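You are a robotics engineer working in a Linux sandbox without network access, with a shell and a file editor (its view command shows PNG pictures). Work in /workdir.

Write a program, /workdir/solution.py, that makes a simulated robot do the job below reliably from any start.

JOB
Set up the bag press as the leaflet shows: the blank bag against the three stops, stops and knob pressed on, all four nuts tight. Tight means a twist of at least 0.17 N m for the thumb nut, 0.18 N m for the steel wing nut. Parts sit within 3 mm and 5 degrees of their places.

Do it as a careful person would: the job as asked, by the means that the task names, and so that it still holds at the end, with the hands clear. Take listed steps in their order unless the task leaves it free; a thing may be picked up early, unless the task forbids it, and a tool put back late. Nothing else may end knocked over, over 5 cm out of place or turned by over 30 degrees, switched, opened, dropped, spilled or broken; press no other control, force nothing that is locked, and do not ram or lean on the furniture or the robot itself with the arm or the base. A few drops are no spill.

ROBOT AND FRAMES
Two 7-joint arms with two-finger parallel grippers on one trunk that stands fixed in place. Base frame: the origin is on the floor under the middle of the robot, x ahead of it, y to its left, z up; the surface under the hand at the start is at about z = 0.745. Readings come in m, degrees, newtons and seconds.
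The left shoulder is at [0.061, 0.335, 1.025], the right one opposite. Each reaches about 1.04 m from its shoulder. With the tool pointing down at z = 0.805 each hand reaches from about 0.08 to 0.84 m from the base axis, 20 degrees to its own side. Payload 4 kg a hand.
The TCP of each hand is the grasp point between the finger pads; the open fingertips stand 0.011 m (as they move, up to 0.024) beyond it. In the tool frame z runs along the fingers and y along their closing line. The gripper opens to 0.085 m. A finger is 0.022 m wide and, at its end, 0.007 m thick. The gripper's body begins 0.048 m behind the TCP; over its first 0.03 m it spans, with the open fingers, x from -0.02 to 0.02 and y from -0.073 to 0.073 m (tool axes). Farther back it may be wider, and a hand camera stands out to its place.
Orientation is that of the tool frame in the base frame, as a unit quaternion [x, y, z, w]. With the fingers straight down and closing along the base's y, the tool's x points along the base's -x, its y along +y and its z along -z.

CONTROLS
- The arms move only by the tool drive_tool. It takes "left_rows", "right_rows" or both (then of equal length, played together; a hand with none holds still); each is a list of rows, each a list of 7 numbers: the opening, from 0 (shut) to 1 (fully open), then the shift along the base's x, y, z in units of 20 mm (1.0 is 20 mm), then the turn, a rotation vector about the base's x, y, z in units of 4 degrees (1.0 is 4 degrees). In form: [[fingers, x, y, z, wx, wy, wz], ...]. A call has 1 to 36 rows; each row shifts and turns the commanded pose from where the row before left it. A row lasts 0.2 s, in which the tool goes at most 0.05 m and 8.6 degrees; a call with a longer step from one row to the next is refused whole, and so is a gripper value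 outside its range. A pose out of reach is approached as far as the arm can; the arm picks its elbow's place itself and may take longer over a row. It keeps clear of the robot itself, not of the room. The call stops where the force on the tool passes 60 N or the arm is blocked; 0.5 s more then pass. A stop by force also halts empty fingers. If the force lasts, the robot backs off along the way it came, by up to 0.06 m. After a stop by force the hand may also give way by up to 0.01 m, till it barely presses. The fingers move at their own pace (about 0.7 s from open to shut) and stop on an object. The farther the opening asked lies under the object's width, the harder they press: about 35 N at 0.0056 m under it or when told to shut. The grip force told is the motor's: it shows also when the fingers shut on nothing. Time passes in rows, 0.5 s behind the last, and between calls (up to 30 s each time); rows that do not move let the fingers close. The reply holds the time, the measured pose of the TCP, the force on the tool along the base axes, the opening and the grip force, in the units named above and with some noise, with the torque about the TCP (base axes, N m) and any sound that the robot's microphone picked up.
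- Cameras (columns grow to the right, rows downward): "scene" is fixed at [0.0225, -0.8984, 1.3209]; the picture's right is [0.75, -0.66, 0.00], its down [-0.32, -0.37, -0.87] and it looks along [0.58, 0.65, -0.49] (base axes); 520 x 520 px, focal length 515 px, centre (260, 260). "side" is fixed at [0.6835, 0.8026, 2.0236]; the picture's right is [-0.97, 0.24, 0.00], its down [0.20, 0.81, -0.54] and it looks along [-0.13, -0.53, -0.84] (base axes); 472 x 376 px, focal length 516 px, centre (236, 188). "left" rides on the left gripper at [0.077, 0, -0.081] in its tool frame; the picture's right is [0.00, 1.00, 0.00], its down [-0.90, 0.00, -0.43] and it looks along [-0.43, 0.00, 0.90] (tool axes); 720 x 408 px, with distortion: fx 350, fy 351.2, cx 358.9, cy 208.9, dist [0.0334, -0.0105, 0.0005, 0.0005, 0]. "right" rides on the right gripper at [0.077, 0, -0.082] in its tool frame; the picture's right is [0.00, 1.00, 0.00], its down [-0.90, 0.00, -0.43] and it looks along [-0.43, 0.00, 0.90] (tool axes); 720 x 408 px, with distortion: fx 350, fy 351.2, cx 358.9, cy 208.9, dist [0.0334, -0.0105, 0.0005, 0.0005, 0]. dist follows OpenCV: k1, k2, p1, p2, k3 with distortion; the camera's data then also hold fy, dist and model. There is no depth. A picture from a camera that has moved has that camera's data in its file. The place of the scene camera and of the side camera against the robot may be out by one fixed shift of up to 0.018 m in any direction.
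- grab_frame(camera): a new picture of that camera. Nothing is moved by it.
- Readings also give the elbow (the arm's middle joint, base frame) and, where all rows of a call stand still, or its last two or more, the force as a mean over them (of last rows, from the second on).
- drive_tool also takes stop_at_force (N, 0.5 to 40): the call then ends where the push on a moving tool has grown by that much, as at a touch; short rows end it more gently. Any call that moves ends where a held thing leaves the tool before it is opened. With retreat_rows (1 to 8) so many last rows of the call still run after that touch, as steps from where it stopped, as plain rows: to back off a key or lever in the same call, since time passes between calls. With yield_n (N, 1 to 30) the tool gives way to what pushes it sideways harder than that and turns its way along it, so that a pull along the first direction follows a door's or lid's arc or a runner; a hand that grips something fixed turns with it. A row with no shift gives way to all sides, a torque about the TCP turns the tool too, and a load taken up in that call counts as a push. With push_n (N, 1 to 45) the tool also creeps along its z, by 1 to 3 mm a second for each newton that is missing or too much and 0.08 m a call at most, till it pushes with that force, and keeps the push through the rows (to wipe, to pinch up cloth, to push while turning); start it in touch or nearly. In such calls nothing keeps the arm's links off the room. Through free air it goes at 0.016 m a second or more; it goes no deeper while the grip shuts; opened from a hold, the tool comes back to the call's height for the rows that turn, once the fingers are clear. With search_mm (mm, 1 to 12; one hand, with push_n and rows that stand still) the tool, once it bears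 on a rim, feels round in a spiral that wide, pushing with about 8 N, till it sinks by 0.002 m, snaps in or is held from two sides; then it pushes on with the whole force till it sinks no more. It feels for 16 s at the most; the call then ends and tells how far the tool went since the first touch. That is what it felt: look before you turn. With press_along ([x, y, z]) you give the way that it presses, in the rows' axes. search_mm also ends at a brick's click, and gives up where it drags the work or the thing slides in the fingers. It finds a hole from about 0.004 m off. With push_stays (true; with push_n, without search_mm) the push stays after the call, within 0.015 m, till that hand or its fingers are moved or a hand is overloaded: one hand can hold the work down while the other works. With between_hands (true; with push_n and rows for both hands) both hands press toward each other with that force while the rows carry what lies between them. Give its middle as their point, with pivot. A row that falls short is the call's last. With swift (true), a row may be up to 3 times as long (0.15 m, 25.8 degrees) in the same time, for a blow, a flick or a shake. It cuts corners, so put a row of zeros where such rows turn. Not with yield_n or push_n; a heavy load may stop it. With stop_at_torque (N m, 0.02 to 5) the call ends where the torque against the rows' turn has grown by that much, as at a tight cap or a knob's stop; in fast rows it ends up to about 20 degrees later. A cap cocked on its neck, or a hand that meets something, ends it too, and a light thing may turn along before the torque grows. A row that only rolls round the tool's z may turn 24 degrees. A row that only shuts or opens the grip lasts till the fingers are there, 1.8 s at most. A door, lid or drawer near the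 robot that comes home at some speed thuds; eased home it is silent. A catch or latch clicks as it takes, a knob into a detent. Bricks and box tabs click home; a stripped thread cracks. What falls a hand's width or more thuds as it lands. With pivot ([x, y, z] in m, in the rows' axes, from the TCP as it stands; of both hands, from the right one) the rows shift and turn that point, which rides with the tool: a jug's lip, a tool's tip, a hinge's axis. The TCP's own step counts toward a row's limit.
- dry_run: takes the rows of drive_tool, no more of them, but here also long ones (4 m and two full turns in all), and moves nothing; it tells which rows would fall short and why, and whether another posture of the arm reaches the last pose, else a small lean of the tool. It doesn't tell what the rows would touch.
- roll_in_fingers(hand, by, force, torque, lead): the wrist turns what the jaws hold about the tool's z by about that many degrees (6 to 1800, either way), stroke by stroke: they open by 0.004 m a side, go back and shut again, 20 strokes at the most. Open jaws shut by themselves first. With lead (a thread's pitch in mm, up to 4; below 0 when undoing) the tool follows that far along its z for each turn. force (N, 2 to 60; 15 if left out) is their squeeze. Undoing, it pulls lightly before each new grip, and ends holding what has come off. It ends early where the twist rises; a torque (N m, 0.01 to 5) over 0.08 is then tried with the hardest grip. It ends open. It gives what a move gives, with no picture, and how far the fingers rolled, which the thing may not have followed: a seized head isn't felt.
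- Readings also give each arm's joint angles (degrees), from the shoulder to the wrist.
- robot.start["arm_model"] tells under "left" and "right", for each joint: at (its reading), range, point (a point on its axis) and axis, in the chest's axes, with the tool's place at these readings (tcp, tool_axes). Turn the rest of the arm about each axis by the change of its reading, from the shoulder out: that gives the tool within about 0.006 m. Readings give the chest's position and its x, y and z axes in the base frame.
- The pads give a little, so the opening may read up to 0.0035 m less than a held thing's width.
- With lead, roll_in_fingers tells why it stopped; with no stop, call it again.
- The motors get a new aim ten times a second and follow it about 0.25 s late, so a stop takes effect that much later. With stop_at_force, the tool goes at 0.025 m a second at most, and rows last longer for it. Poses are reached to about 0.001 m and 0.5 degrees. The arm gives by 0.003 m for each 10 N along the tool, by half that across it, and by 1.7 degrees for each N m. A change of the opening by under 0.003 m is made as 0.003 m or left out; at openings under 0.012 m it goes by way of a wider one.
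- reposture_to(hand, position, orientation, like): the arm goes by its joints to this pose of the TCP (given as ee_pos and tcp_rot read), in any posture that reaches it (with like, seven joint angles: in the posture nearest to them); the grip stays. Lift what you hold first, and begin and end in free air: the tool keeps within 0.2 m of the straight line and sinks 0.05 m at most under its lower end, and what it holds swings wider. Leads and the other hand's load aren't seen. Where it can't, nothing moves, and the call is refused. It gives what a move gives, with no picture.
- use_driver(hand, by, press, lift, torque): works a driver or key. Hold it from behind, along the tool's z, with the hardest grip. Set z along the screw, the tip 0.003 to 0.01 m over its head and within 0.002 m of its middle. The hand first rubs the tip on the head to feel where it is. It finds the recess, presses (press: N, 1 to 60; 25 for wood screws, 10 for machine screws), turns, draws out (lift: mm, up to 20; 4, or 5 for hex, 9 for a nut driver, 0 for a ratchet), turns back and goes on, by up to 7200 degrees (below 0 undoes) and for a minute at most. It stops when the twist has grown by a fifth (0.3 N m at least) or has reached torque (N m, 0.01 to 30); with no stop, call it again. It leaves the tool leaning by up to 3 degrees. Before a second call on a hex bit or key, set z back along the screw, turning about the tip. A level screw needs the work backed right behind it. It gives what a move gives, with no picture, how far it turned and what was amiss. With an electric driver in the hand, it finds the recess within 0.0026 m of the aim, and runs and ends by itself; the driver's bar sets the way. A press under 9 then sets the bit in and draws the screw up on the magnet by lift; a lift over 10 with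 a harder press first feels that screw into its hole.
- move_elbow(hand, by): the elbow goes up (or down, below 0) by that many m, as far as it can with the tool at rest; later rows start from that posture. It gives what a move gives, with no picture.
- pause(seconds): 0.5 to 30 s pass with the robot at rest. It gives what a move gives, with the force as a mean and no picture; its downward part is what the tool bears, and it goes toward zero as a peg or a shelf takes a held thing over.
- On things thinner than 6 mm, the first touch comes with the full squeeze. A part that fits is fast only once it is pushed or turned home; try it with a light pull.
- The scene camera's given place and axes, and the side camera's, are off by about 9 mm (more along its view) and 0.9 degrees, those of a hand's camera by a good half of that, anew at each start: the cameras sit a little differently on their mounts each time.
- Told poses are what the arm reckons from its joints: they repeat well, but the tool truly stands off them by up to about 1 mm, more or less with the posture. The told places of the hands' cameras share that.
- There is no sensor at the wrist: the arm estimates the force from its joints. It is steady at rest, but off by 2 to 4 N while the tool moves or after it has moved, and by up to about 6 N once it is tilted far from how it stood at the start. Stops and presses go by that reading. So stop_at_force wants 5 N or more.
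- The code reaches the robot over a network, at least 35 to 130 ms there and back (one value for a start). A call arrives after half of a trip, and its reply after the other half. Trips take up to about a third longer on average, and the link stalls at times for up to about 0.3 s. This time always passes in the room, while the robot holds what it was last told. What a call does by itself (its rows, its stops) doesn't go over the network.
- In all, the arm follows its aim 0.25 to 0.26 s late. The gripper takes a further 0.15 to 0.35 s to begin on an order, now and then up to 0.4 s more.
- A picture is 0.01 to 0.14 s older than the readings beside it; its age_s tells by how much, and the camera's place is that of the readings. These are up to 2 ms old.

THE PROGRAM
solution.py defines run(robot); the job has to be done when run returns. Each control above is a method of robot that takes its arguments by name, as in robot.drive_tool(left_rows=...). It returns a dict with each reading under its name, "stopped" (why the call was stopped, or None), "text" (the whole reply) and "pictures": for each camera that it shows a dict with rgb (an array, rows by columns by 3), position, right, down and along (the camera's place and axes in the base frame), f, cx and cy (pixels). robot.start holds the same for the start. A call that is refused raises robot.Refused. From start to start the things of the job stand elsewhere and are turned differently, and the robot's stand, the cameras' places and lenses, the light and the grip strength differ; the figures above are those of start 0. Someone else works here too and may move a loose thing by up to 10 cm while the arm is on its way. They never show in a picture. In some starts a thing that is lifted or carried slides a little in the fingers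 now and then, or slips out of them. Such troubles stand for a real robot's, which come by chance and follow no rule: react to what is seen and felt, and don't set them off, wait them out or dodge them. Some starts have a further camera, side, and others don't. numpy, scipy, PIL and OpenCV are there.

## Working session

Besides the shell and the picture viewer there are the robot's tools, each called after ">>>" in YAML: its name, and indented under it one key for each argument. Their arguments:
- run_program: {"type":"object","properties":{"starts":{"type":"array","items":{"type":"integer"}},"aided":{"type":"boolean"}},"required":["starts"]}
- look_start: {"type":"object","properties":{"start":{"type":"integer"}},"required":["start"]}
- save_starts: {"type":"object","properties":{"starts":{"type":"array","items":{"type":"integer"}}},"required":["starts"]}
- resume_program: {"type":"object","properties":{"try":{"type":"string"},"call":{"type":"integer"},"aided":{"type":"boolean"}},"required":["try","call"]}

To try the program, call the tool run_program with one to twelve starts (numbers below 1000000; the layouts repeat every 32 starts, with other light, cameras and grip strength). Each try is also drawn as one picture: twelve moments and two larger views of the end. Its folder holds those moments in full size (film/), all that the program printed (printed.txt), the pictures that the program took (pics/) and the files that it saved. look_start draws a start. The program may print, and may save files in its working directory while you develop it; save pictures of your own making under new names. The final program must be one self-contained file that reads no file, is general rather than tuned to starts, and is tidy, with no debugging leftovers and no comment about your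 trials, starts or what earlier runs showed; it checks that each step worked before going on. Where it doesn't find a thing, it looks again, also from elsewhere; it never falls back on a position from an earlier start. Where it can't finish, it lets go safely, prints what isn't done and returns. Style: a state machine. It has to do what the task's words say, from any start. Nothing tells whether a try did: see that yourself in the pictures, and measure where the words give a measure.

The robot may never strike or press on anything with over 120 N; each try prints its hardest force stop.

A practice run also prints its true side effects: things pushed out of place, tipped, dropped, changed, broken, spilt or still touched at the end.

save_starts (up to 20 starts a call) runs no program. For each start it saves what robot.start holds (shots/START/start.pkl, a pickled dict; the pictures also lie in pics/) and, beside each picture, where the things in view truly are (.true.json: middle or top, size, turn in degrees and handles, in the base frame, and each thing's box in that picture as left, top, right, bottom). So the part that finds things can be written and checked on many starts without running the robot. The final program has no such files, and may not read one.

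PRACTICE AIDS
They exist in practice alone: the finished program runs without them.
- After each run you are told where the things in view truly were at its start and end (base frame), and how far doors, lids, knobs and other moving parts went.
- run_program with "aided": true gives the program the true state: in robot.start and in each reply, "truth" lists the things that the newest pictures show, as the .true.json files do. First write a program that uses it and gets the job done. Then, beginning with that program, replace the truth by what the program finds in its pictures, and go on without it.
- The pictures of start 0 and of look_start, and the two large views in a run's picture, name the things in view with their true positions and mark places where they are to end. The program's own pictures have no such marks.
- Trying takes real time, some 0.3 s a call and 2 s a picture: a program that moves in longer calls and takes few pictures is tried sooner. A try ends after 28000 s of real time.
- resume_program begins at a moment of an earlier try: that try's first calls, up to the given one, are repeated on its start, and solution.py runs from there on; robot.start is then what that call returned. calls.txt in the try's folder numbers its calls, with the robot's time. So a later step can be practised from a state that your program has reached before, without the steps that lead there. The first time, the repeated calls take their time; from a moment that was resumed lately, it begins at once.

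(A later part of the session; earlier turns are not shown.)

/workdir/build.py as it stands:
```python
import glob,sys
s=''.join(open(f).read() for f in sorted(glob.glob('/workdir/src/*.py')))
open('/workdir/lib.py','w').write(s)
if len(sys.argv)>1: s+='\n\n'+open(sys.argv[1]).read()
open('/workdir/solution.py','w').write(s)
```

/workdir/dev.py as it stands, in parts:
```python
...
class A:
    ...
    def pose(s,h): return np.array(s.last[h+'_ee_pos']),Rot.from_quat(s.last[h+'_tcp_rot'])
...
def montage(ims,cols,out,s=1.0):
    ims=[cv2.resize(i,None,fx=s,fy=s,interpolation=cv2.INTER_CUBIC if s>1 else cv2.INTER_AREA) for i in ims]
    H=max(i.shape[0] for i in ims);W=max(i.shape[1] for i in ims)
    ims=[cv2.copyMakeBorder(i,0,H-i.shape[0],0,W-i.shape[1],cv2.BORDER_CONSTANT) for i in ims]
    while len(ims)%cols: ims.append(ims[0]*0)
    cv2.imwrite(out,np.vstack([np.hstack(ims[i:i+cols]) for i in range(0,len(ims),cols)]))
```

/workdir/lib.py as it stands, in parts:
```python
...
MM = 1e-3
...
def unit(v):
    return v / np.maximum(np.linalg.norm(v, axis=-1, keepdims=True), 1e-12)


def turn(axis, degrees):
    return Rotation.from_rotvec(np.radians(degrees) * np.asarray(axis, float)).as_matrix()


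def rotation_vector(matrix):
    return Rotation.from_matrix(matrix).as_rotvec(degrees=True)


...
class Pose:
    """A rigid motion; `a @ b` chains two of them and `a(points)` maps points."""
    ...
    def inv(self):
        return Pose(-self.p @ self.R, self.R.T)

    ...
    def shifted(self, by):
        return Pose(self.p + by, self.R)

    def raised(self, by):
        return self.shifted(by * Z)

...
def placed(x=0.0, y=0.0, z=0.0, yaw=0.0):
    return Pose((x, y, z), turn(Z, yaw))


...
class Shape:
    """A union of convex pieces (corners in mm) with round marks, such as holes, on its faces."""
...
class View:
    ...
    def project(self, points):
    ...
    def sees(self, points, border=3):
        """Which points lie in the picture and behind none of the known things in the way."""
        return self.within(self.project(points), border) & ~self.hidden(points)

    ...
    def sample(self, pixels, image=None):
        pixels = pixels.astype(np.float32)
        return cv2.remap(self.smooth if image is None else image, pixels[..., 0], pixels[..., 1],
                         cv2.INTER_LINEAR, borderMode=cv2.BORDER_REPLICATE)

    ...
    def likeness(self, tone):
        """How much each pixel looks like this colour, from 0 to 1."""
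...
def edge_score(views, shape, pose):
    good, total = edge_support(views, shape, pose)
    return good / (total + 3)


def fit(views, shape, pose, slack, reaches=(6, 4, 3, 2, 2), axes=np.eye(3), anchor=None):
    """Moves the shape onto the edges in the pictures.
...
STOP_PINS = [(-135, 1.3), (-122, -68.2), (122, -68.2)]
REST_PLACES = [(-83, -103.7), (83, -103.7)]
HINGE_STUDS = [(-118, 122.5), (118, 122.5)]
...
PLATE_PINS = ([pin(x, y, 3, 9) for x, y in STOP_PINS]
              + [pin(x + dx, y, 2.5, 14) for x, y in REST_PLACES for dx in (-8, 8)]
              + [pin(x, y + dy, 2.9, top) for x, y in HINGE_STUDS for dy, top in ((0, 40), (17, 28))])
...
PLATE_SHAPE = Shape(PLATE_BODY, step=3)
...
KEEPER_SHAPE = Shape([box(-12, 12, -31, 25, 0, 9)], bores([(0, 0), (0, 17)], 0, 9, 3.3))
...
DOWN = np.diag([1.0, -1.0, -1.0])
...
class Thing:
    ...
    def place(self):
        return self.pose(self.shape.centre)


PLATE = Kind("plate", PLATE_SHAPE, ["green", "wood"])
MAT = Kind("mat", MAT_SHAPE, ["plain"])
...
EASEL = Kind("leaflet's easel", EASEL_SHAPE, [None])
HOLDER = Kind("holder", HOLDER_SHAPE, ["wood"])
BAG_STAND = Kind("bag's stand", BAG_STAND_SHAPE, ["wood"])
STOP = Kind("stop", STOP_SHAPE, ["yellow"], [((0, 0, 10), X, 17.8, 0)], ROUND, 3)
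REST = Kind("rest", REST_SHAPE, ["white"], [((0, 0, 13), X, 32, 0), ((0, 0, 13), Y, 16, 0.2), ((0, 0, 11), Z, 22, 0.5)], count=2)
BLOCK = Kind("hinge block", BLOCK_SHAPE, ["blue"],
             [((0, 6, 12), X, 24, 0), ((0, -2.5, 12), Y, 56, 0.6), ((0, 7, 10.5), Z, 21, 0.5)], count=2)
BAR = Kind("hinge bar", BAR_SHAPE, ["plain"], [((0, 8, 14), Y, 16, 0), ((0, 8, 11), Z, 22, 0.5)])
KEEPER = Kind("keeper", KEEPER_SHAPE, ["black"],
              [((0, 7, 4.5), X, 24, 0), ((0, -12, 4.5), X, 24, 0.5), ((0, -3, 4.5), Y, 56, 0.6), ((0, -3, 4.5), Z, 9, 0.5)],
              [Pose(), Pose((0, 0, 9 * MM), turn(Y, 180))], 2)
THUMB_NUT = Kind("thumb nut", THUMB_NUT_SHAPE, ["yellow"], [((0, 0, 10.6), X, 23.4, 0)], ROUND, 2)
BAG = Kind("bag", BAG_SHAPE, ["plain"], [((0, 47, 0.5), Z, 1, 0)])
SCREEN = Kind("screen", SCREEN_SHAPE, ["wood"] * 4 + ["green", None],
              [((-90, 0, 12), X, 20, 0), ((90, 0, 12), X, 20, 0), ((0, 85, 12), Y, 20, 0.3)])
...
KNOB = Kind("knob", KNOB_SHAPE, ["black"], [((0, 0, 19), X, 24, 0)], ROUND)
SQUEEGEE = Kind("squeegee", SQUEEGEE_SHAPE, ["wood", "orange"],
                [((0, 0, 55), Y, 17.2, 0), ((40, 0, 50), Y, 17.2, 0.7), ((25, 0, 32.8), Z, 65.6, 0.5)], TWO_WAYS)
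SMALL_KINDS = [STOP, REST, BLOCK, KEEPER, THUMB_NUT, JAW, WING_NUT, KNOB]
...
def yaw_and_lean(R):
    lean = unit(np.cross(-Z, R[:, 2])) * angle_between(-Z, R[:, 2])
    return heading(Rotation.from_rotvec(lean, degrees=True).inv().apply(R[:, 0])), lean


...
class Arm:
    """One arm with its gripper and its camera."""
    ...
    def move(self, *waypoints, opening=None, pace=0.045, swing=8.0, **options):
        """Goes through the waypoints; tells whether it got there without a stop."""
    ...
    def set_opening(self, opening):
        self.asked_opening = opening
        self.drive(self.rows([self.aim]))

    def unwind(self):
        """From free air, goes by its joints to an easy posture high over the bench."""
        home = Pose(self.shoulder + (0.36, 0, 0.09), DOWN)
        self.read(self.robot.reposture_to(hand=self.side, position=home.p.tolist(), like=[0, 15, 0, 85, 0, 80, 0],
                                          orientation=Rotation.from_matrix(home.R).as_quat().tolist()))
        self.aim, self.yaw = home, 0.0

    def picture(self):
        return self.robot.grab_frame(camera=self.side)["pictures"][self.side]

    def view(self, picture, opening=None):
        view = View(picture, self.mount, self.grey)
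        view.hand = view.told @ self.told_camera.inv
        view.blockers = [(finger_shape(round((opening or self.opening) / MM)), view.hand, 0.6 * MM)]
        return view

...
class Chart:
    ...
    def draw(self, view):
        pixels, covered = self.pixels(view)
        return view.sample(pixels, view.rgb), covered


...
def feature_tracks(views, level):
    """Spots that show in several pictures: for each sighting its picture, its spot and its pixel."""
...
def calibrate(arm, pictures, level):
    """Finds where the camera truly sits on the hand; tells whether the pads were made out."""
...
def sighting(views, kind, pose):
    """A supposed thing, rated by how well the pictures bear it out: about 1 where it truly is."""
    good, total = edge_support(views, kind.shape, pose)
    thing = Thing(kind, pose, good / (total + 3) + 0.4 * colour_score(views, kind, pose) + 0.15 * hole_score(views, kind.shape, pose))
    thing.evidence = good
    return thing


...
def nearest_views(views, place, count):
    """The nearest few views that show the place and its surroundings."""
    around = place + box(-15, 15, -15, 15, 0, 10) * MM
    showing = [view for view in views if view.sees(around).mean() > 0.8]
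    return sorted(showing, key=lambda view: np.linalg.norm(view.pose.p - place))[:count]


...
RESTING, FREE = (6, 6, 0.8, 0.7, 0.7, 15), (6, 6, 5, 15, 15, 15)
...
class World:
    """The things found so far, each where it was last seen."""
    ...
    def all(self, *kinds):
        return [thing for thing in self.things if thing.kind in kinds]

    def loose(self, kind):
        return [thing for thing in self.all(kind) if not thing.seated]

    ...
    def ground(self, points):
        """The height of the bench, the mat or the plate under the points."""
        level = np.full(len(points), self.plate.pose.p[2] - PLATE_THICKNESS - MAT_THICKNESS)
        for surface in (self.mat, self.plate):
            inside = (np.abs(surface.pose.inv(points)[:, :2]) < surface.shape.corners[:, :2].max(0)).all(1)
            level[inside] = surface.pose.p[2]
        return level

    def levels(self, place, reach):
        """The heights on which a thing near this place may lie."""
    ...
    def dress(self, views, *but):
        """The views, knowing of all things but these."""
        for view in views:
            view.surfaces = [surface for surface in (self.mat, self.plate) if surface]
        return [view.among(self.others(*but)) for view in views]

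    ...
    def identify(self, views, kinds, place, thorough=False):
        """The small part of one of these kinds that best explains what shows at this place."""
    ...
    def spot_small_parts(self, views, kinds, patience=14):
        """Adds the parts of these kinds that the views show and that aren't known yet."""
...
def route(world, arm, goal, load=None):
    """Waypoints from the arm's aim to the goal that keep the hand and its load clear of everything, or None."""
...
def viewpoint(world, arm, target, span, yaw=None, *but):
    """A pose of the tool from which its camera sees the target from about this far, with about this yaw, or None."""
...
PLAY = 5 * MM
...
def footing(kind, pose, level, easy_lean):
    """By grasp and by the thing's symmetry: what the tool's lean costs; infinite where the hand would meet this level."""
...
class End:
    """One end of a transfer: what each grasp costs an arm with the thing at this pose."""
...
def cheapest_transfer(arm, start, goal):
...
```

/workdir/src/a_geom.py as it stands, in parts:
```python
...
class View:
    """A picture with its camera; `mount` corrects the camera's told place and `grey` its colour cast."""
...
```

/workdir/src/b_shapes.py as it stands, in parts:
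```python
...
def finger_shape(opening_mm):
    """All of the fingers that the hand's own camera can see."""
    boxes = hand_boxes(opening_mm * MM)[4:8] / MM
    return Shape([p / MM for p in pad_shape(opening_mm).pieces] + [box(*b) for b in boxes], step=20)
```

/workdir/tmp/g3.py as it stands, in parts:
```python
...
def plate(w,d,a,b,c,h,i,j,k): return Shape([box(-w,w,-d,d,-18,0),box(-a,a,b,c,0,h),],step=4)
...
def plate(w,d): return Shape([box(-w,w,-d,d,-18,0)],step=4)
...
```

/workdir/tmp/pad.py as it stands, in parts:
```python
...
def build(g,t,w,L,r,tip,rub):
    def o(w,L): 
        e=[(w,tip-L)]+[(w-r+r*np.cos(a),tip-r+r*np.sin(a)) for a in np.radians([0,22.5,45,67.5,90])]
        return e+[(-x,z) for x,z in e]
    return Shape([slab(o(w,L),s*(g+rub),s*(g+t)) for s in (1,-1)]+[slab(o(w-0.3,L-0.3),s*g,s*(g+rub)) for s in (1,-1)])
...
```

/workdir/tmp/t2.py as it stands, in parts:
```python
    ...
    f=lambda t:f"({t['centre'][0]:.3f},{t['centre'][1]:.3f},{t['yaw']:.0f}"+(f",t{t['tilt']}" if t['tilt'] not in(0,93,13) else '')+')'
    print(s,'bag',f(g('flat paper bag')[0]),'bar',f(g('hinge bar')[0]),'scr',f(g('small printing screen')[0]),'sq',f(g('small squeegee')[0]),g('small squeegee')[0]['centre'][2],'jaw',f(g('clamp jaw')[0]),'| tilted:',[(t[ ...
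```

```bash
cd /workdir && cat > harness.py <<'E'
"""dev harness for physics experiments"""
import pickle,os,time
from lib import *
from meas import draw
def truth(r):
    T=r['truth']; return T['things'] if isinstance(T,dict) else T
class H:
    def __init__(s,robot):
        s.robot=robot; s.R,s.L=Arm(robot,'right'),Arm(robot,'left'); s.w=World(); s.n=0
    def save(s,name):
        d={a.side:(a.mount.p,a.mount.R,a.grey,a.aim.p,a.aim.R,a.yaw,a.asked_opening,a.told_camera.p,a.told_camera.R) for a in (s.R,s.L)}
        d['things']=[(t.kind.name,t.pose.p,t.pose.R,t.rating,t.seated) for t in [s.w.plate,s.w.mat]+s.w.things]
        pickle.dump(d,open(f'/workdir/tmp/state_{name}.pkl','wb')); print('saved',name,'t',s.R.reply['t'],s.L.reply['t'])
    def load(s,name):
        import lib
        d=pickle.load(open(f'/workdir/tmp/state_{name}.pkl','rb')); K={k.name:k for k in vars(lib).values() if isinstance(k,Kind)}
        for a in (s.R,s.L):
            v=d[a.side]; a.mount=Pose(v[0],v[1]); a.grey=v[2]; a.aim=Pose(v[3],v[4]); a.yaw=v[5]; a.asked_opening=v[6]; a.told_camera=Pose(v[7],v[8])
        ts=[]
        for n,p,R,r,se in d['things']:
            t=Thing(K[n],Pose(p,R),r); t.seated=se; ts.append(t)
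        s.w.plate,s.w.mat=ts[:2]; s.w.things=ts[2:]
    def go(s,a,pose,load=None,**kw):
        way=route(s.w,a,pose,load)
        if way is None: print('NO ROUTE',np.round(pose.p,3)); way=[a.aim.raised(max(0,.95-a.aim.p[2])),pose.raised(max(0,.95-pose.p[2])),pose]
        ok=a.move(*way,**kw)
        if not ok: print('MISS',a.reply['stopped'],np.round(a.pose.p-pose.p,4))
    def look(s,a,target,span,yaw=None,*but):
        s.go(a,viewpoint(s.w,a,np.array(target),span,yaw,*but)); return a.look()
    def show(s,v,*pairs,tag=''):
        s.n+=1; cv2.imwrite(f'v{s.n:02d}_{tag}.png',draw(v,pairs[0][0],pairs[0][1],400,40,pairs[1:]))
    def survey(s):
        T=truth(s.robot.start); bag=[t for t in T if 'bag' in t['name']][0]; w=s.w
        P=placed(bag['centre'][0]-.159,bag['centre'][1]-.32,.772,-90)
        w.plate=Thing(PLATE,P); w.mat=Thing(MAT,P@placed(.0004,.0972,-.018))
        w.things=[Thing(EASEL,P@placed(.0405,.1832,-.018)),Thing(HOLDER,P@placed(.3105,.1515,-.018)),Thing(BAG_STAND,P@placed(-.32,.156,-.018))]
        for t in T:
            c=np.array(t['centre'])
            if 'bag' in t['name']: w.things.append(Thing(BAG,Pose(c,P.R@turn(X,93))))
            for n,k in (('hinge bar',BAR),('printing screen',SCREEN),('squeegee',SQUEEGEE)):
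                if n in t['name']:
                    R=turn(Z,t['yaw']); p=c-R@k.shape.centre; p[2]=.754; w.things.append(Thing(k,Pose(p,R)))
        for a in (s.R,s.L): a.unwind()
        V={}
        for a,spots in ((s.L,[(-.33,-.05,-90),(-.33,.1,0),(-.33,-.05,0),(-.1,0,30),(-.33,-.05,90)]),(s.R,[(.36,-.08,-90),(.38,.2,-90),(.38,.2,0),(.38,.02,0),(.38,-.13,0),(.36,-.05,90),(0,0,45)])):
            pics=[]
            for x,y,yaw in spots:
                s.go(a,viewpoint(w,a,P((x,y,-.018)),.28,yaw)); pics.append(a.picture())
            print(a.side,'calibrated',calibrate(a,pics,.754),np.round(a.mount.p*1e3,1))
            V[a]=[a.view(p) for p in pics]
            spots=w.mat.pose(np.c_[np.random.default_rng(0).uniform(-1,1,(500,2))*(.46,.28),np.zeros(500)])
            cols=np.vstack([v.sample(v.project(spots[v.sees(spots)])[None])[0] for v in V[a]])
            a.grey=np.median(cols/cols.mean(1,keepdims=True),0)
            for v in V[a]: v.grey=a.grey
            if a is s.L: a.move(Pose((.35,.55,1.05),DOWN))
        w.plate.pose=fit(w.dress(V[s.R]),PLATE_SHAPE,P,(5,5,.5,.05,.05,1))
        for t in w.all(BAR,SCREEN): t.pose=fit(w.dress(V[s.L],t),t.shape,t.pose,RESTING)
        for t in w.all(SQUEEGEE): t.pose=fit(w.dress(V[s.R],t),t.shape,t.pose,FREE)
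        w.spot_small_parts(V[s.R],SMALL_KINDS)
        print([(t.kind.name,np.round(t.pose.p,3).tolist(),round(t.pose.yaw),round(t.pose.tilt),round(float(t.rating),2)) for t in [w.plate]+w.things])
    def inspect(s,a,t):
        v1=s.look(a,t.place,.17 if t.kind in SMALL_KINDS else .24,None,t); a.move(a.aim.shifted(a.aim.R[:,1]*.05)); v2=a.look()
        V=s.w.dress([v1,v2],t)
        if t.kind in SMALL_KINDS:
            s.w.things.remove(t); n=s.w.identify(V,[t.kind],t.place,True); s.w.things.append(t)
        else: n=sighting(V,t.kind,fit(V,t.shape,t.pose,FREE if t.kind in (BAG,SQUEEGEE) else RESTING))
        print('inspect',t.kind.name,np.round((n.place-t.place)*1e3,1),round(n.pose.tilt,1),round(n.rating,2),np.round(n.pose.p,4)); t.pose=n.pose
    def pick(s,a,t,goal,easy=15):
        w=s.w; st=End(w,a,t,t.pose,footing(t.kind,t.pose,w.ground(t.place[None])[0],30)); en=End(w,a,t,goal,footing(t.kind,goal,w.ground(goal.p[None])[0],easy))
        tr=cheapest_transfer(a,st,en); tool=tr.start@tr.grasp
        print('plan',round(tr.cost,2),'w',tr.width,'pick',np.round(tool.p,3),np.round(yaw_and_lean(tool.R)[1]),round(yaw_and_lean(tool.R)[0]),'place',np.round(yaw_and_lean((tr.goal@tr.grasp).R)[1]))
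        a.asked_opening=tr.width+2*PLAY
        s.go(a,tool.raised(.04)); a.move(tool,pace=.008,stop_at_force=12)
        a.set_opening(max(0,tr.width-.008)); print('gripped',a.opening,a.reply[a.side+'_gripper_force'],a.force)
        t.in_hand=a.pose.inv@tr.start; a.move(a.aim.raised(.04),pace=.02)
        return tr
    def inhand(s,a,t,v,slack=(3,.4,1.5,.5,5,.5)):
        p0=v.hand@t.in_hand; p=fit([v],t.shape,p0,slack,axes=v.hand.R)
        print('in hand',np.round(v.hand.R.T@(p(t.shape.centre)-p0(t.shape.centre))*1e3,2),np.round(v.hand.R.T@rotation_vector(p.R@p0.R.T),1),round(edge_score([v],t.shape,p),2))
        t.in_hand=v.hand.inv@p; t.pose=p
    def hover(s,a,t,goal,entry,pins,base):
        tool=(goal@t.in_hand.inv).raised(entry+.018); tool=tool.shifted(-unit(tool.R[:,0]*(1,1,0))*.05)
        s.go(a,tool,t); v=a.look(); s.inhand(a,t,v)
        V=s.w.dress([v],*([base] if base is not s.w.plate else []))
        b=fit(V,base.shape,base.pose,(2,2,.3,.05,.05,.5)); b2=fit(V,pins,b,(1.5,1.5,.2,.02,.02,.2),(4,3,2,2))
        local=base.pose.inv@goal; print('base',np.round(((b@local).p-goal.p)*1e3,2),'pins',np.round(((b2@local).p-goal.p)*1e3,2),round(edge_score(V,pins,b2),2))
        s.show(V[0],(pins,b2),tag='pins'); s.show(v,(t.shape,t.pose),tag='held')
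        return b2@local
    def down(s,a,t,goal,entry,force=12,extra=.002):
        tool=goal@t.in_hand.inv
        a.move(tool.raised(entry+.018),tool.raised(entry+.003),pace=.02); f0=a.force
        ok=a.move(tool.raised(-extra),pace=.002,stop_at_force=force)
        print('down',ok,np.round((a.pose.p-tool.p)*1e3,2),np.round(a.force-f0,1),a.reply['text'].split('\n')[0][:200] if not ok else '',a.reply.get('sound'))
    def release(s,a,t,width):
        t.pose=a.pose@t.in_hand; a.set_opening(width+2*PLAY); a.move(a.aim.raised(.05),pace=.02); t.seated=True
def pins_near(x,y,r=20): return Shape([p for p in PLATE_PINS if np.hypot(*(p[:,:2].mean(0)-(x,y)))<r],step=.7)
E
cat > exp/p1.py <<'E'
def run(robot):
    from harness import H,pins_near,STOP,BLOCK,KEEPER,THUMB_NUT,REST
    h=H(robot); h.survey(); h.save('s59_survey'); a=h.R; w=h.w
    for kind,(x,y),z,entry in ((STOP,STOP_PINS[2],0,9),(REST,REST_PLACES[1],0,14),(BLOCK,HINGE_STUDS[1],0,40),(KEEPER,HINGE_STUDS[1],21,19),(THUMB_NUT,HINGE_STUDS[1],30,10)):
        t=max(w.loose(kind),key=lambda t:t.rating); h.inspect(a,t)
        tr=h.pick(a,t,w.plate.pose@placed(x*MM,y*MM,z*MM))
        goal=h.hover(a,t,tr.goal,entry*MM,pins_near(x,y),w.plate)
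        h.down(a,t,goal,entry*MM)
        if kind is STOP: print(a.reply['text'])
        if kind is not THUMB_NUT: h.release(a,t,tr.width)
    t.pose=a.pose@t.in_hand; t.seated=True; h.save('s59_nut')
E
python3 build.py exp/p1.py
```

```text
(no output)
```

>>> run_program:
  starts: [59]
  aided: true

```text
start 59: the program crashed; ended at 0 s after 0 calls; force stops 0; side effects: none; picture: runs/011_start59/film.png
truly, at the start (base frame, m): screen rest middle [0.543, -0.533, 0.765], turned 19.0 degrees; screen rest middle [0.509, -0.307, 0.765], turned -13.0 degrees; hinge block middle [0.492, -0.471, 0.764], turned 5.0 degrees; hinge block middle [0.587, -0.28, 0.764], turned 175.0 degrees; hinge bar middle [0.538, 0.232, 0.776], turned -90.0 degrees; hinge keeper middle [0.459, -0.547, 0.758], turned 59.0 degrees; hinge keeper middle [0.66, -0.419, 0.758], turned -139.0 degrees; flat paper bag middle [0.604, 0.24, 0.815], turned -90.0 degrees; small printing screen middle [0.395, 0.232, 0.768], turned -90.0 degrees; clamp jaw middle [0.429, -0.432, 0.759], turned -90.0 degrees; clamp jaw middle [0.429, -0.494, 0.759], turned -90.0 degrees; small squeegee middle [0.597, -0.39, 0.789], turned -90.0 degrees; register stop middle [0.31, -0.295, 0.763], turned -90.0 degrees; register stop middle [0.264, -0.369, 0.763], turned -143.0 degrees; register stop middle [0.28, -0.418, 0.763], turned -175.0 degrees; thumb nut middle [0.401, -0.283, 0.762], turned 161.0 degrees
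truly, at the end (base frame, m): screen rest middle [0.543, -0.533, 0.765], turned 19.0 degrees; screen rest middle [0.509, -0.307, 0.765], turned -13.0 degrees; hinge block middle [0.492, -0.471, 0.764], turned 5.0 degrees; hinge block middle [0.587, -0.28, 0.764], turned 175.0 degrees; hinge bar middle [0.538, 0.232, 0.776], turned -90.0 degrees; hinge keeper middle [0.459, -0.547, 0.758], turned 59.0 degrees; hinge keeper middle [0.66, -0.419, 0.758], turned -139.0 degrees; flat paper bag middle [0.604, 0.24, 0.815], turned -90.0 degrees; small printing screen middle [0.395, 0.232, 0.768], turned -90.0 degrees; clamp jaw middle [0.429, -0.432, 0.759], turned -90.0 degrees; clamp jaw middle [0.429, -0.494, 0.759], turned -90.0 degrees; small squeegee middle [0.597, -0.39, 0.789], turned -90.0 degrees; register stop middle [0.31, -0.295, 0.763], turned -90.0 degrees; register stop middle [0.264, -0.369, 0.763], turned -143.0 degrees; register stop middle [0.28, -0.418, 0.763], turned -175.0 degrees; thumb nut middle [0.401, -0.283, 0.762], turned 161.0 degrees
Traceback (most recent call last):
  File "solution.py", line 1291, in run
    from harness import H,pins_near,STOP,BLOCK,KEEPER,THUMB_NUT,REST
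ModuleNotFoundError: No module named 'harness'
```

```bash
cd /workdir && cat > x.sh <<'E'
#!/bin/bash
# build an experiment that uses harness.py
cd /workdir; python3 build.py
(echo "import sys; sys.path.insert(0,'/workdir')"; echo "from harness import *"; cat $1) > solution.py
E
chmod +x x.sh; sed -i '/from harness import/d' exp/p1.py; ./x.sh exp/p1.py
```

```text
(no output)
```

>>> run_program:
  starts: [59]
  aided: true

```text
start 59: the program crashed; ended at 136 s after 73 calls; force stops 0; side effects: none; picture: runs/012_start59/film.png
truly, at the start (base frame, m): screen rest middle [0.543, -0.533, 0.765], turned 19.0 degrees; screen rest middle [0.509, -0.307, 0.765], turned -13.0 degrees; hinge block middle [0.492, -0.471, 0.764], turned 5.0 degrees; hinge block middle [0.587, -0.28, 0.764], turned 175.0 degrees; hinge bar middle [0.538, 0.232, 0.776], turned -90.0 degrees; hinge keeper middle [0.459, -0.547, 0.758], turned 59.0 degrees; hinge keeper middle [0.66, -0.419, 0.758], turned -139.0 degrees; flat paper bag middle [0.604, 0.24, 0.815], turned -90.0 degrees; small printing screen middle [0.395, 0.232, 0.768], turned -90.0 degrees; clamp jaw middle [0.429, -0.432, 0.759], turned -90.0 degrees; clamp jaw middle [0.429, -0.494, 0.759], turned -90.0 degrees; small squeegee middle [0.597, -0.39, 0.789], turned -90.0 degrees; register stop middle [0.31, -0.295, 0.763], turned -90.0 degrees; register stop middle [0.264, -0.369, 0.763], turned -143.0 degrees; register stop middle [0.28, -0.418, 0.763], turned -175.0 degrees; thumb nut middle [0.401, -0.283, 0.762], turned 161.0 degrees
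truly, at the end (base frame, m): screen rest middle [0.35, -0.163, 0.783], turned -90.0 degrees; screen rest middle [0.509, -0.307, 0.765], turned -13.0 degrees; hinge block middle [0.492, -0.471, 0.764], turned 5.0 degrees; hinge block middle [0.608, -0.205, 0.785], turned -126.0 degrees; hinge bar middle [0.538, 0.232, 0.776], turned -90.0 degrees; hinge keeper middle [0.459, -0.547, 0.758], turned 59.0 degrees; hinge keeper middle [0.66, -0.419, 0.758], turned -139.0 degrees; flat paper bag middle [0.604, 0.24, 0.815], turned -90.0 degrees; small printing screen middle [0.395, 0.232, 0.768], turned -90.0 degrees; clamp jaw middle [0.429, -0.432, 0.759], turned -90.0 degrees; clamp jaw middle [0.429, -0.494, 0.759], turned -90.0 degrees; small squeegee middle [0.597, -0.39, 0.789], turned -90.0 degrees; register stop middle [0.31, -0.295, 0.763], turned -90.0 degrees; register stop middle [0.385, -0.187, 0.781], turned -17.0 degrees; register stop middle [0.28, -0.418, 0.763], turned -175.0 degrees; thumb nut middle [0.401, -0.283, 0.762], turned 161.0 degrees

gripped 0.0179 30.6 [-1.5  2.   2.2]
in hand [-2.33  0.02 -0.07] [-0.  -4.4  0. ] 0.63
base [-0.27 -0.05  0.01] pins [-0.62  0.42  0.  ] 0.48
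down False [-0.32 -0.66  7.47] [ 0.6 -2.1  0.3] t: 84.4 None
t: 84.4
left_ee_pos: [0.3502, 0.5484, 1.0497]
left_tcp_rot: [1.0, 0.001, 0.0, 0.001]
left_contact_force: [-1.4, -0.1, -1.3]
left_ft_torque: [-0.03, -0.16, 0.04]
left_opening: 0.0851
left_gripper_force: 0.1
left_joint angles: [-35.6, 8.1, 1.9, 97.0, -0.4, 75.0, 37.4]
left_elbow: [0.1059, 0.3689, 1.4409]
right_ee_pos: [0.3781, -0.1974, 0.8092]
right_tcp_rot: [0.707, 0.706, -0.031, 0.036]
right_contact_force: [-1.4, -0.1, 1.1]
right_ft_torque: [-0.1, -0.15, 0.01]
right_opening: 0.0179
right_gripper_force: 30.5
right_joint angles: [16.6, 30.0, -13.8, 121.8, 21.9, 33.2, 42.3]
right_elbow: [0.2619, -0.2761, 1.3899]
right joints allow a turn about the tool's z of: [310.0, -180.0]
chest position: [0.0001, -0.0, 1.0248]
chest axes: [[1.0, 0.0, 0.0], [0.0, 1.0, 0.0], [0.0, 0.0, 1.0]]
stopped in row 6 (right hand): the force on the tool changed by as much as was asked; the commanded pose now lies on the row's line, as far along as the tool got
inspect rest [-0.1  0.5  0.5] 0.5 1.2 [ 0.5462 -0.5408  0.7534]
plan 0.2 w 0.032 pick [ 0.546 -0.541  0.782] [-0. -0.  0.] 109 place [ 0.  0. -0.]
gripped 0.032 40.2 [-1.2  0.9  0.8]
in hand [-0.81 -0.26  0.04] [ 0.2  0.  -0.2] 0.68
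base [-0.22 -0.01 -0.26] pins [-0.37  0.75 -0.25] 0.73
down False [ 0.52 -0.66 14.32] [ 0.3 -0.1  0.2] t: 106.7 None
inspect hinge block [-0.   0.3 -0.1] 0.4 1.19 [ 0.5881 -0.282   0.7532]
plan 0.48 w 0.024 pick [ 0.587 -0.288  0.784] [-0. -0.  0.] -95 place [ 0.  0. -0.]
gripped 0.024 40.6 [-0.6  1.   1.5]
in hand [-1.37  0.8   1.19] [-0.1 -2.   0.3] 0.71
base [-0.93  1.02  0.  ] pins [-0.75  0.69  0.01] 0.46
down False [ 1.000e-02 -5.100e-01  3.921e+01] [-0.1 -0.1  0.6] t: 129.7 None
inspect keeper [18.2 -9.  26.2] 88.0 0.77 [ 0.6829 -0.4244  0.7797]
Traceback (most recent call last):
  File "solution.py", line 7, in run
    tr=h.pick(a,t,w.plate.pose@placed(x*MM,y*MM,z*MM))
  File "/workdir/harness.py", line 70, in pick
    tr=cheapest_transfer(a,st,en); tool=tr.start@tr.grasp
                                        ^^^^^^^^
AttributeError: 'NoneType' object has no attribute 'start'
```

```bash
cd /workdir && head -c 2500 runs/012_start59/printed.txt; ls runs/012_start59; cat > mon.py <<'E'
import sys,glob,cv2
from dev import montage
fs=[f for a in sys.argv[3:] for f in sorted(glob.glob(a))]
montage([cv2.imread(f) for f in fs],int(sys.argv[1]),'/workdir/tmp/a.png',float(sys.argv[2]))
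print([f.split('/')[-1] for f in fs])
E
./py mon.py 3 1 'runs/012_start59/v*.png'
```

```text
left calibrated True [ 2.6 -1.4 -0.1]
right calibrated True [ 2.5 -5.5  7.3]
[('plate', [0.447, -0.08, 0.771], -90, 0, 0.0), ("leaflet's easel", [0.628, -0.12, 0.754], -90, 0, 0.0), ('holder', [0.596, -0.39, 0.754], -90, 0, 0.0), ("bag's stand", [0.601, 0.24, 0.754], -90, 0, 0.0), ('hinge bar', [0.54, 0.231, 0.753], -90, 1, 0.0), ('bag', [0.604, 0.24, 0.815], -90, 93, 0.0), ('screen', [0.394, 0.23, 0.752], -90, 0, 0.0), ('squeegee', [0.598, -0.39, 0.755], -90, 1, 0.0), ('jaw', [0.436, -0.432, 0.759], -90, 13, 1.2), ('thumb nut', [0.402, -0.283, 0.753], -3, 0, 1.18), ('jaw', [0.436, -0.494, 0.759], -90, 13, 1.21), ('thumb nut', [0.368, -0.352, 0.752], -166, 2, 1.23), ('hinge block', [0.493, -0.469, 0.753], 5, 1, 1.2), ('hinge block', [0.588, -0.282, 0.753], 175, 1, 1.22), ('stop', [0.311, -0.295, 0.753], 0, 0, 1.02), ('keeper', [0.663, -0.421, 0.752], -139, 1, 1.26), ('stop', [0.265, -0.368, 0.751], -3, 1, 1.1), ('keeper', [0.457, -0.546, 0.752], 59, 1, 1.2), ('knob', [0.276, -0.533, 0.751], 4, 2, 1.14), ('stop', [0.281, -0.418, 0.751], -5, 1, 1.06), ('rest', [0.546, -0.541, 0.753], 18, 0, 1.24), ('rest', [0.508, -0.315, 0.753], -14, 0, 1.07), ('wing nut', [0.342, -0.545, 0.76], -70, 89, 0.98), ('wing nut', [0.345, -0.411, 0.759], -153, 90, 0.98)]
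saved s59_survey t 52.5 34.2
inspect stop [-0.2 -0.2 -0.5] 1.0 1.12 [ 0.2646 -0.3686  0.7509]
plan 2.43 w 0.0178 pick [ 0.268 -0.369  0.782] [ 2.  9. -0.] -11 place [-10.   0.   0.]
gripped 0.0179 30.6 [-1.5  2.   2.2]
in hand [-2.33  0.02 -0.07] [-0.  -4.4  0. ] 0.63
base [-0.27 -0.05  0.01] pins [-0.62  0.42  0.  ] 0.48
down False [-0.32 -0.66  7.47] [ 0.6 -2.1  0.3] t: 84.4 None
t: 84.4
left_ee_pos: [0.3502, 0.5484, 1.0497]
left_tcp_rot: [1.0, 0.001, 0.0, 0.001]
left_contact_force: [-1.4, -0.1, -1.3]
left_ft_torque: [-0.03, -0.16, 0.04]
left_opening: 0.0851
left_gripper_force: 0.1
left_joint angles: [-35.6, 8.1, 1.9, 97.0, -0.4, 75.0, 37.4]
left_elbow: [0.1059, 0.3689, 1.4409]
right_ee_pos: [0.3781, -0.1974, 0.8092]
right_tcp_rot: [0.707, 0.706, -0.031, 0.036]
right_contact_force: [-1.4, -0.1, 1.1]
right_ft_torque: [-0.1, -0.15, 0.01]
right_opening: 0.0179
right_gripper_force: 30.5
right_joint angles: [16.6, 30.0, -13.8, 121.8, 21.9, 33.2, 42.3]
right_elbow: [0.2619, -0.2761, 1.3899]
right joints allow a turn about the tool's z of: [310.0, -180.0]
chest position: [0.0001, -0.0, 1.0248]
chest axes: [[1.0, 0.0, 0.0], [0.0, 1.0, 0.0], [0.0, 0.0, 1.0]]
stopped in row 6 (right hand): the force on the tool changed bycalls.txt
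film
film.png
pics
printed.txt
solution.py
v01_pins.png
v02_held.png
v03_pins.png
v04_held.png
v05_pins.png
v06_held.png
['v01_pins.png', 'v02_held.png', 'v03_pins.png', 'v04_held.png', 'v05_pins.png', 'v06_held.png']
```

View /workdir/tmp/a.png

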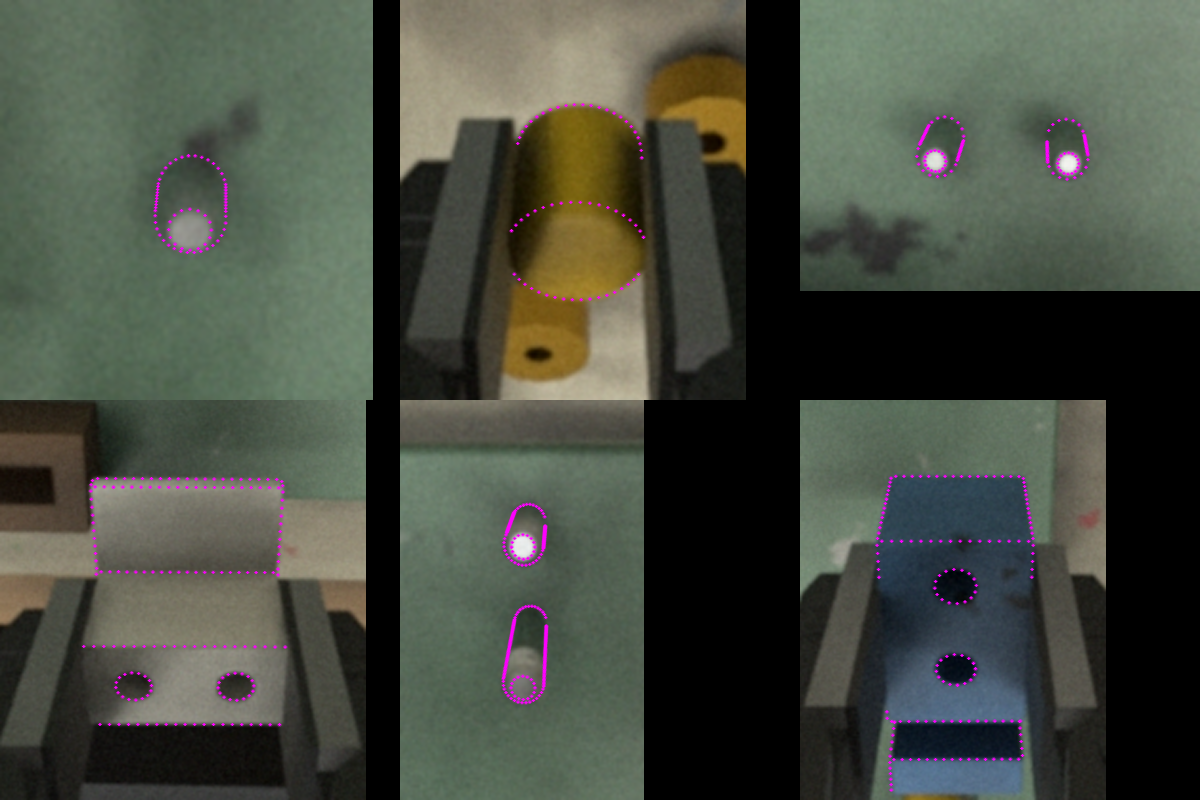

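```bash
cd /workdir && ls runs/012_start59/pics | head -60 | tr '\n' ' '; cut -c1-150 runs/012_start59/calls.txt | sed -n '1,3p;28,50p'; cat > tmp/z1.py <<'E'
from harness import *
from dev import load
import glob
d=pickle.load(open('tmp/state_s59_survey.pkl','rb')); m=Pose(*d['right'][:2]); tc=Pose(*d['right'][7:9])
fs=sorted(glob.glob('runs/012_start59/pics/*right.png'))
V=[]
for f in fs:
    v=View(load(f),m); v.hand=v.told@tc.inv; v.blockers=[(finger_shape(85),v.hand,.0006)]; V.append(v); print(f[-13:],np.round(v.hand.p,3),round(yaw_and_lean(v.hand.R)[0]),np.round(yaw_and_lean(v.hand.R)[1]))
def tri(vs):
    pic,spot,pl=feature_tracks(vs,.754); out=[]
    for s in np.unique(spot):
        A=np.zeros((3,3));b=np.zeros(3)
        for i in np.flatnonzero(spot==s):
            o=vs[pic[i]].pose.p; r=unit(pl[i]-o); M=np.eye(3)-np.outer(r,r); A+=M;b+=M@o
        out.append(np.linalg.solve(A,b))
    out=np.array(out); o=out[np.abs(out[:,2]-.753)<.005]
    for x0 in np.arange(.2,.8,.1):
        k=(o[:,0]>x0)&(o[:,0]<x0+.1)
        if k.sum()>3: print('  x',round(x0,1),k.sum(),np.round(np.percentile(o[k,2],[25,50,75]),4))
    print()
n=len(V); k=[i for i,f in enumerate(fs) if not f.split('/')[-1].startswith('000')][0]
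tri(V[k:k+7]); tri(V[k+7:k+9]); tri(V[k+10:k+12]); tri(V[k+13:k+15])
E
./py tmp/z1.py
```

```text
000_left.json 000_left.png 000_right.json 000_right.png 000_scene.json 000_scene.png 000_side.json 000_side.png 006_left.json 006_left.png 009_left.json 009_left.png 011_left.json 011_left.png 013_left.json 013_left.png 016_left.json 016_left.png 020_right.json 020_right.png 023_right.json 023_right.png 025_right.json 025_right.png 027_right.json 027_right.png 030_right.json 030_right.png 032_right.json 032_right.png 035_right.json 035_right.png 038_right.json 038_right.png 040_right.json 040_right.png 048_right.json 048_right.png 055_right.json 055_right.png 058_right.json 058_right.png 066_right.json 066_right.png 073_right.json 073_right.png 075_right.json 075_right.png 083_right.json 083_right.png 090_right.json 090_right.png 092_right.json 092_right.png 1 8.4 s reposture_to
2 15.6 s reposture_to
3 18.6 s drive_tool
28 68.9 s drive_tool
29 69.0 s grab_frame
30 70.0 s drive_tool
31 70.0 s grab_frame
32 72.0 s drive_tool
33 74.2 s drive_tool
34 75.3 s drive_tool
35 77.2 s drive_tool
36 81.0 s drive_tool
37 81.1 s grab_frame
38 82.7 s drive_tool
39 84.4 s drive_tool
40 85.4 s drive_tool
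41 86.6 s drive_tool
42 89.8 s drive_tool
43 89.8 s grab_frame
44 91.6 s drive_tool
45 91.7 s grab_frame
46 94.2 s drive_tool
47 96.3 s drive_tool
48 98.2 s drive_tool
49 99.4 s drive_tool
50 103.5 s drive_tool
000_right.png [ 0.428 -0.416  1.059] -180 [-0. -0.  0.]
020_right.png [ 0.364 -0.455  0.937] -90 [ 0.  0. -0.]
023_right.png [ 0.645 -0.475  0.937] -90 [ 0.  0. -0.]
025_right.png [ 0.66  -0.46   0.938] 0 [ 0.  0. -0.]
027_right.png [ 0.48  -0.46   0.937] 0 [ 0. -0.  0.]
030_right.png [ 0.331 -0.459  0.937] 0 [ 0. -0.  0.]
032_right.png [ 0.396 -0.425  0.937] 90 [-0. -0.  0.]
035_right.png [ 0.457 -0.071  0.938] 45 [ 0.  0. -0.]
038_right.png [ 0.259 -0.37   0.842] 15 [-2. 10.  0.]
040_right.png [ 0.273 -0.419  0.842] 15 [-2. 10.  0.]
048_right.png [ 0.379 -0.248  0.827] 90 [-10.  -0.   0.]
055_right.png [ 0.545 -0.553  0.845] 90 [-0.  0.  0.]
058_right.png [ 0.594 -0.554  0.845] 90 [-0.  0.  0.]
066_right.png [ 0.294 -0.164  0.833] 1 [ 0.  0. -0.]
073_right.png [ 0.569 -0.269  0.844] -30 [-0.  0.  0.]
075_right.png [ 0.546 -0.312  0.844] -30 [-0.  0.  0.]
083_right.png [ 0.527 -0.2    0.858] 0 [-1.  0.  0.]
090_right.png [ 0.653 -0.418  0.874] 0 [ 0.  1. -0.]
092_right.png [ 0.653 -0.468  0.874] 0 [ 0.  0. -0.]
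  x 0.2 7 [0.7514 0.7521 0.753 ]
  x 0.3 7 [0.7516 0.7534 0.754 ]
  x 0.4 9 [0.7528 0.7538 0.754 ]
  x 0.5 12 [0.7525 0.7528 0.753 ]
  x 0.6 8 [0.7524 0.7531 0.7534]
  x 0.7 7 [0.7527 0.7528 0.7533]
```

```bash
cd /workdir && ./py mon.py 2 1 'runs/012_start59/pics/09*png' 'runs/012_start59/pics/083*png' 'runs/012_start59/pics/038*png'
```

```text
['090_right.png', '092_right.png', '083_right.png', '038_right.png']
```

View /workdir/tmp/a.png

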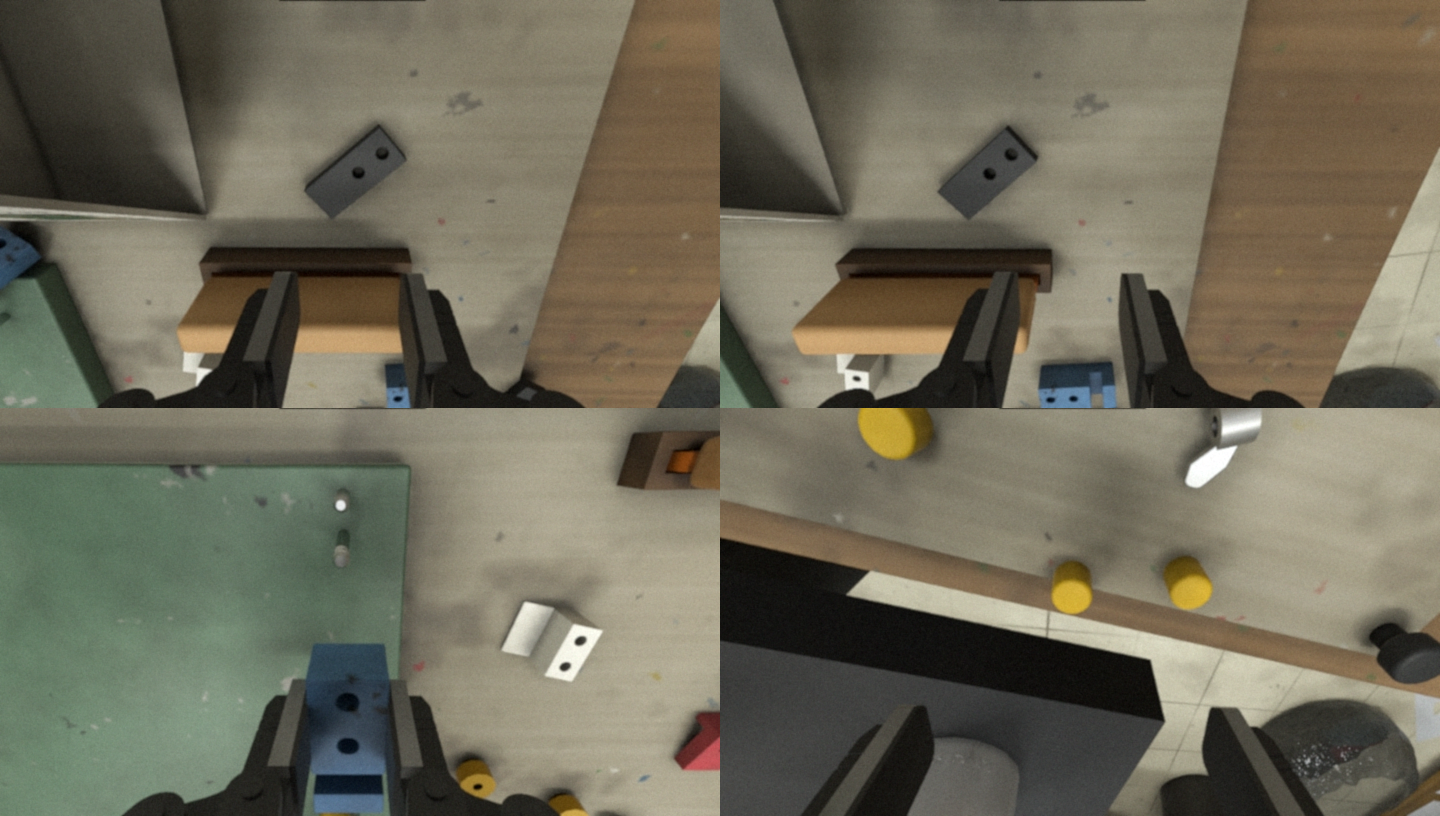

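```bash
cd /workdir && cat > tmp/z2.py <<'E'
from harness import *
from dev import load,montage
import lib
d=pickle.load(open('tmp/state_s59_survey.pkl','rb')); m=Pose(*d['right'][:2]); tc=Pose(*d['right'][7:9]); print(d['right'][2])
K={k.name:k for k in vars(lib).values() if isinstance(k,Kind)}
ts=[Thing(K[n],Pose(p,R),r) for n,p,R,r,se in d['things']]; w=World(); w.plate,w.mat=ts[:2]; w.things=ts[2:]
t=max(w.all(KEEPER),key=lambda t:t.rating); w.things.remove(t)
V=[]
for f in ('090','092'):
    v=View(load(f'runs/012_start59/pics/{f}_right.png'),m,d['right'][2]); v.hand=v.told@tc.inv; v.blockers=[(finger_shape(34),v.hand,.0006)]; V.append(v)
V=w.dress(V)
print(len(nearest_views(V,t.place,3)),w.levels(t.place,.015))
s=sighting(V,KEEPER,fit(V,KEEPER_SHAPE,t.pose,RESTING)); print(s.rating,s.pose.p,s.evidence)
n=w.identify(V,[KEEPER],t.place,True); print(n.rating,n.pose.p,n.pose.tilt,n.evidence)
montage([cv2.cvtColor((v.likeness('black')*255).astype(np.uint8),cv2.COLOR_GRAY2BGR) for v in V]+[draw(v,KEEPER_SHAPE,n.pose,400) for v in V],2,'tmp/a.png')
E
./py tmp/z2.py
```

```text
[1.0752736  1.0350533  0.89017665]
2 [np.float64(0.754)]
1.1342868485705142 [ 0.66271471 -0.42148687  0.75204167] 350.7594856373322
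0.7709534309384746 [ 0.6828661  -0.42439622  0.77968304] 87.98358292624611 149.46604867219116
```

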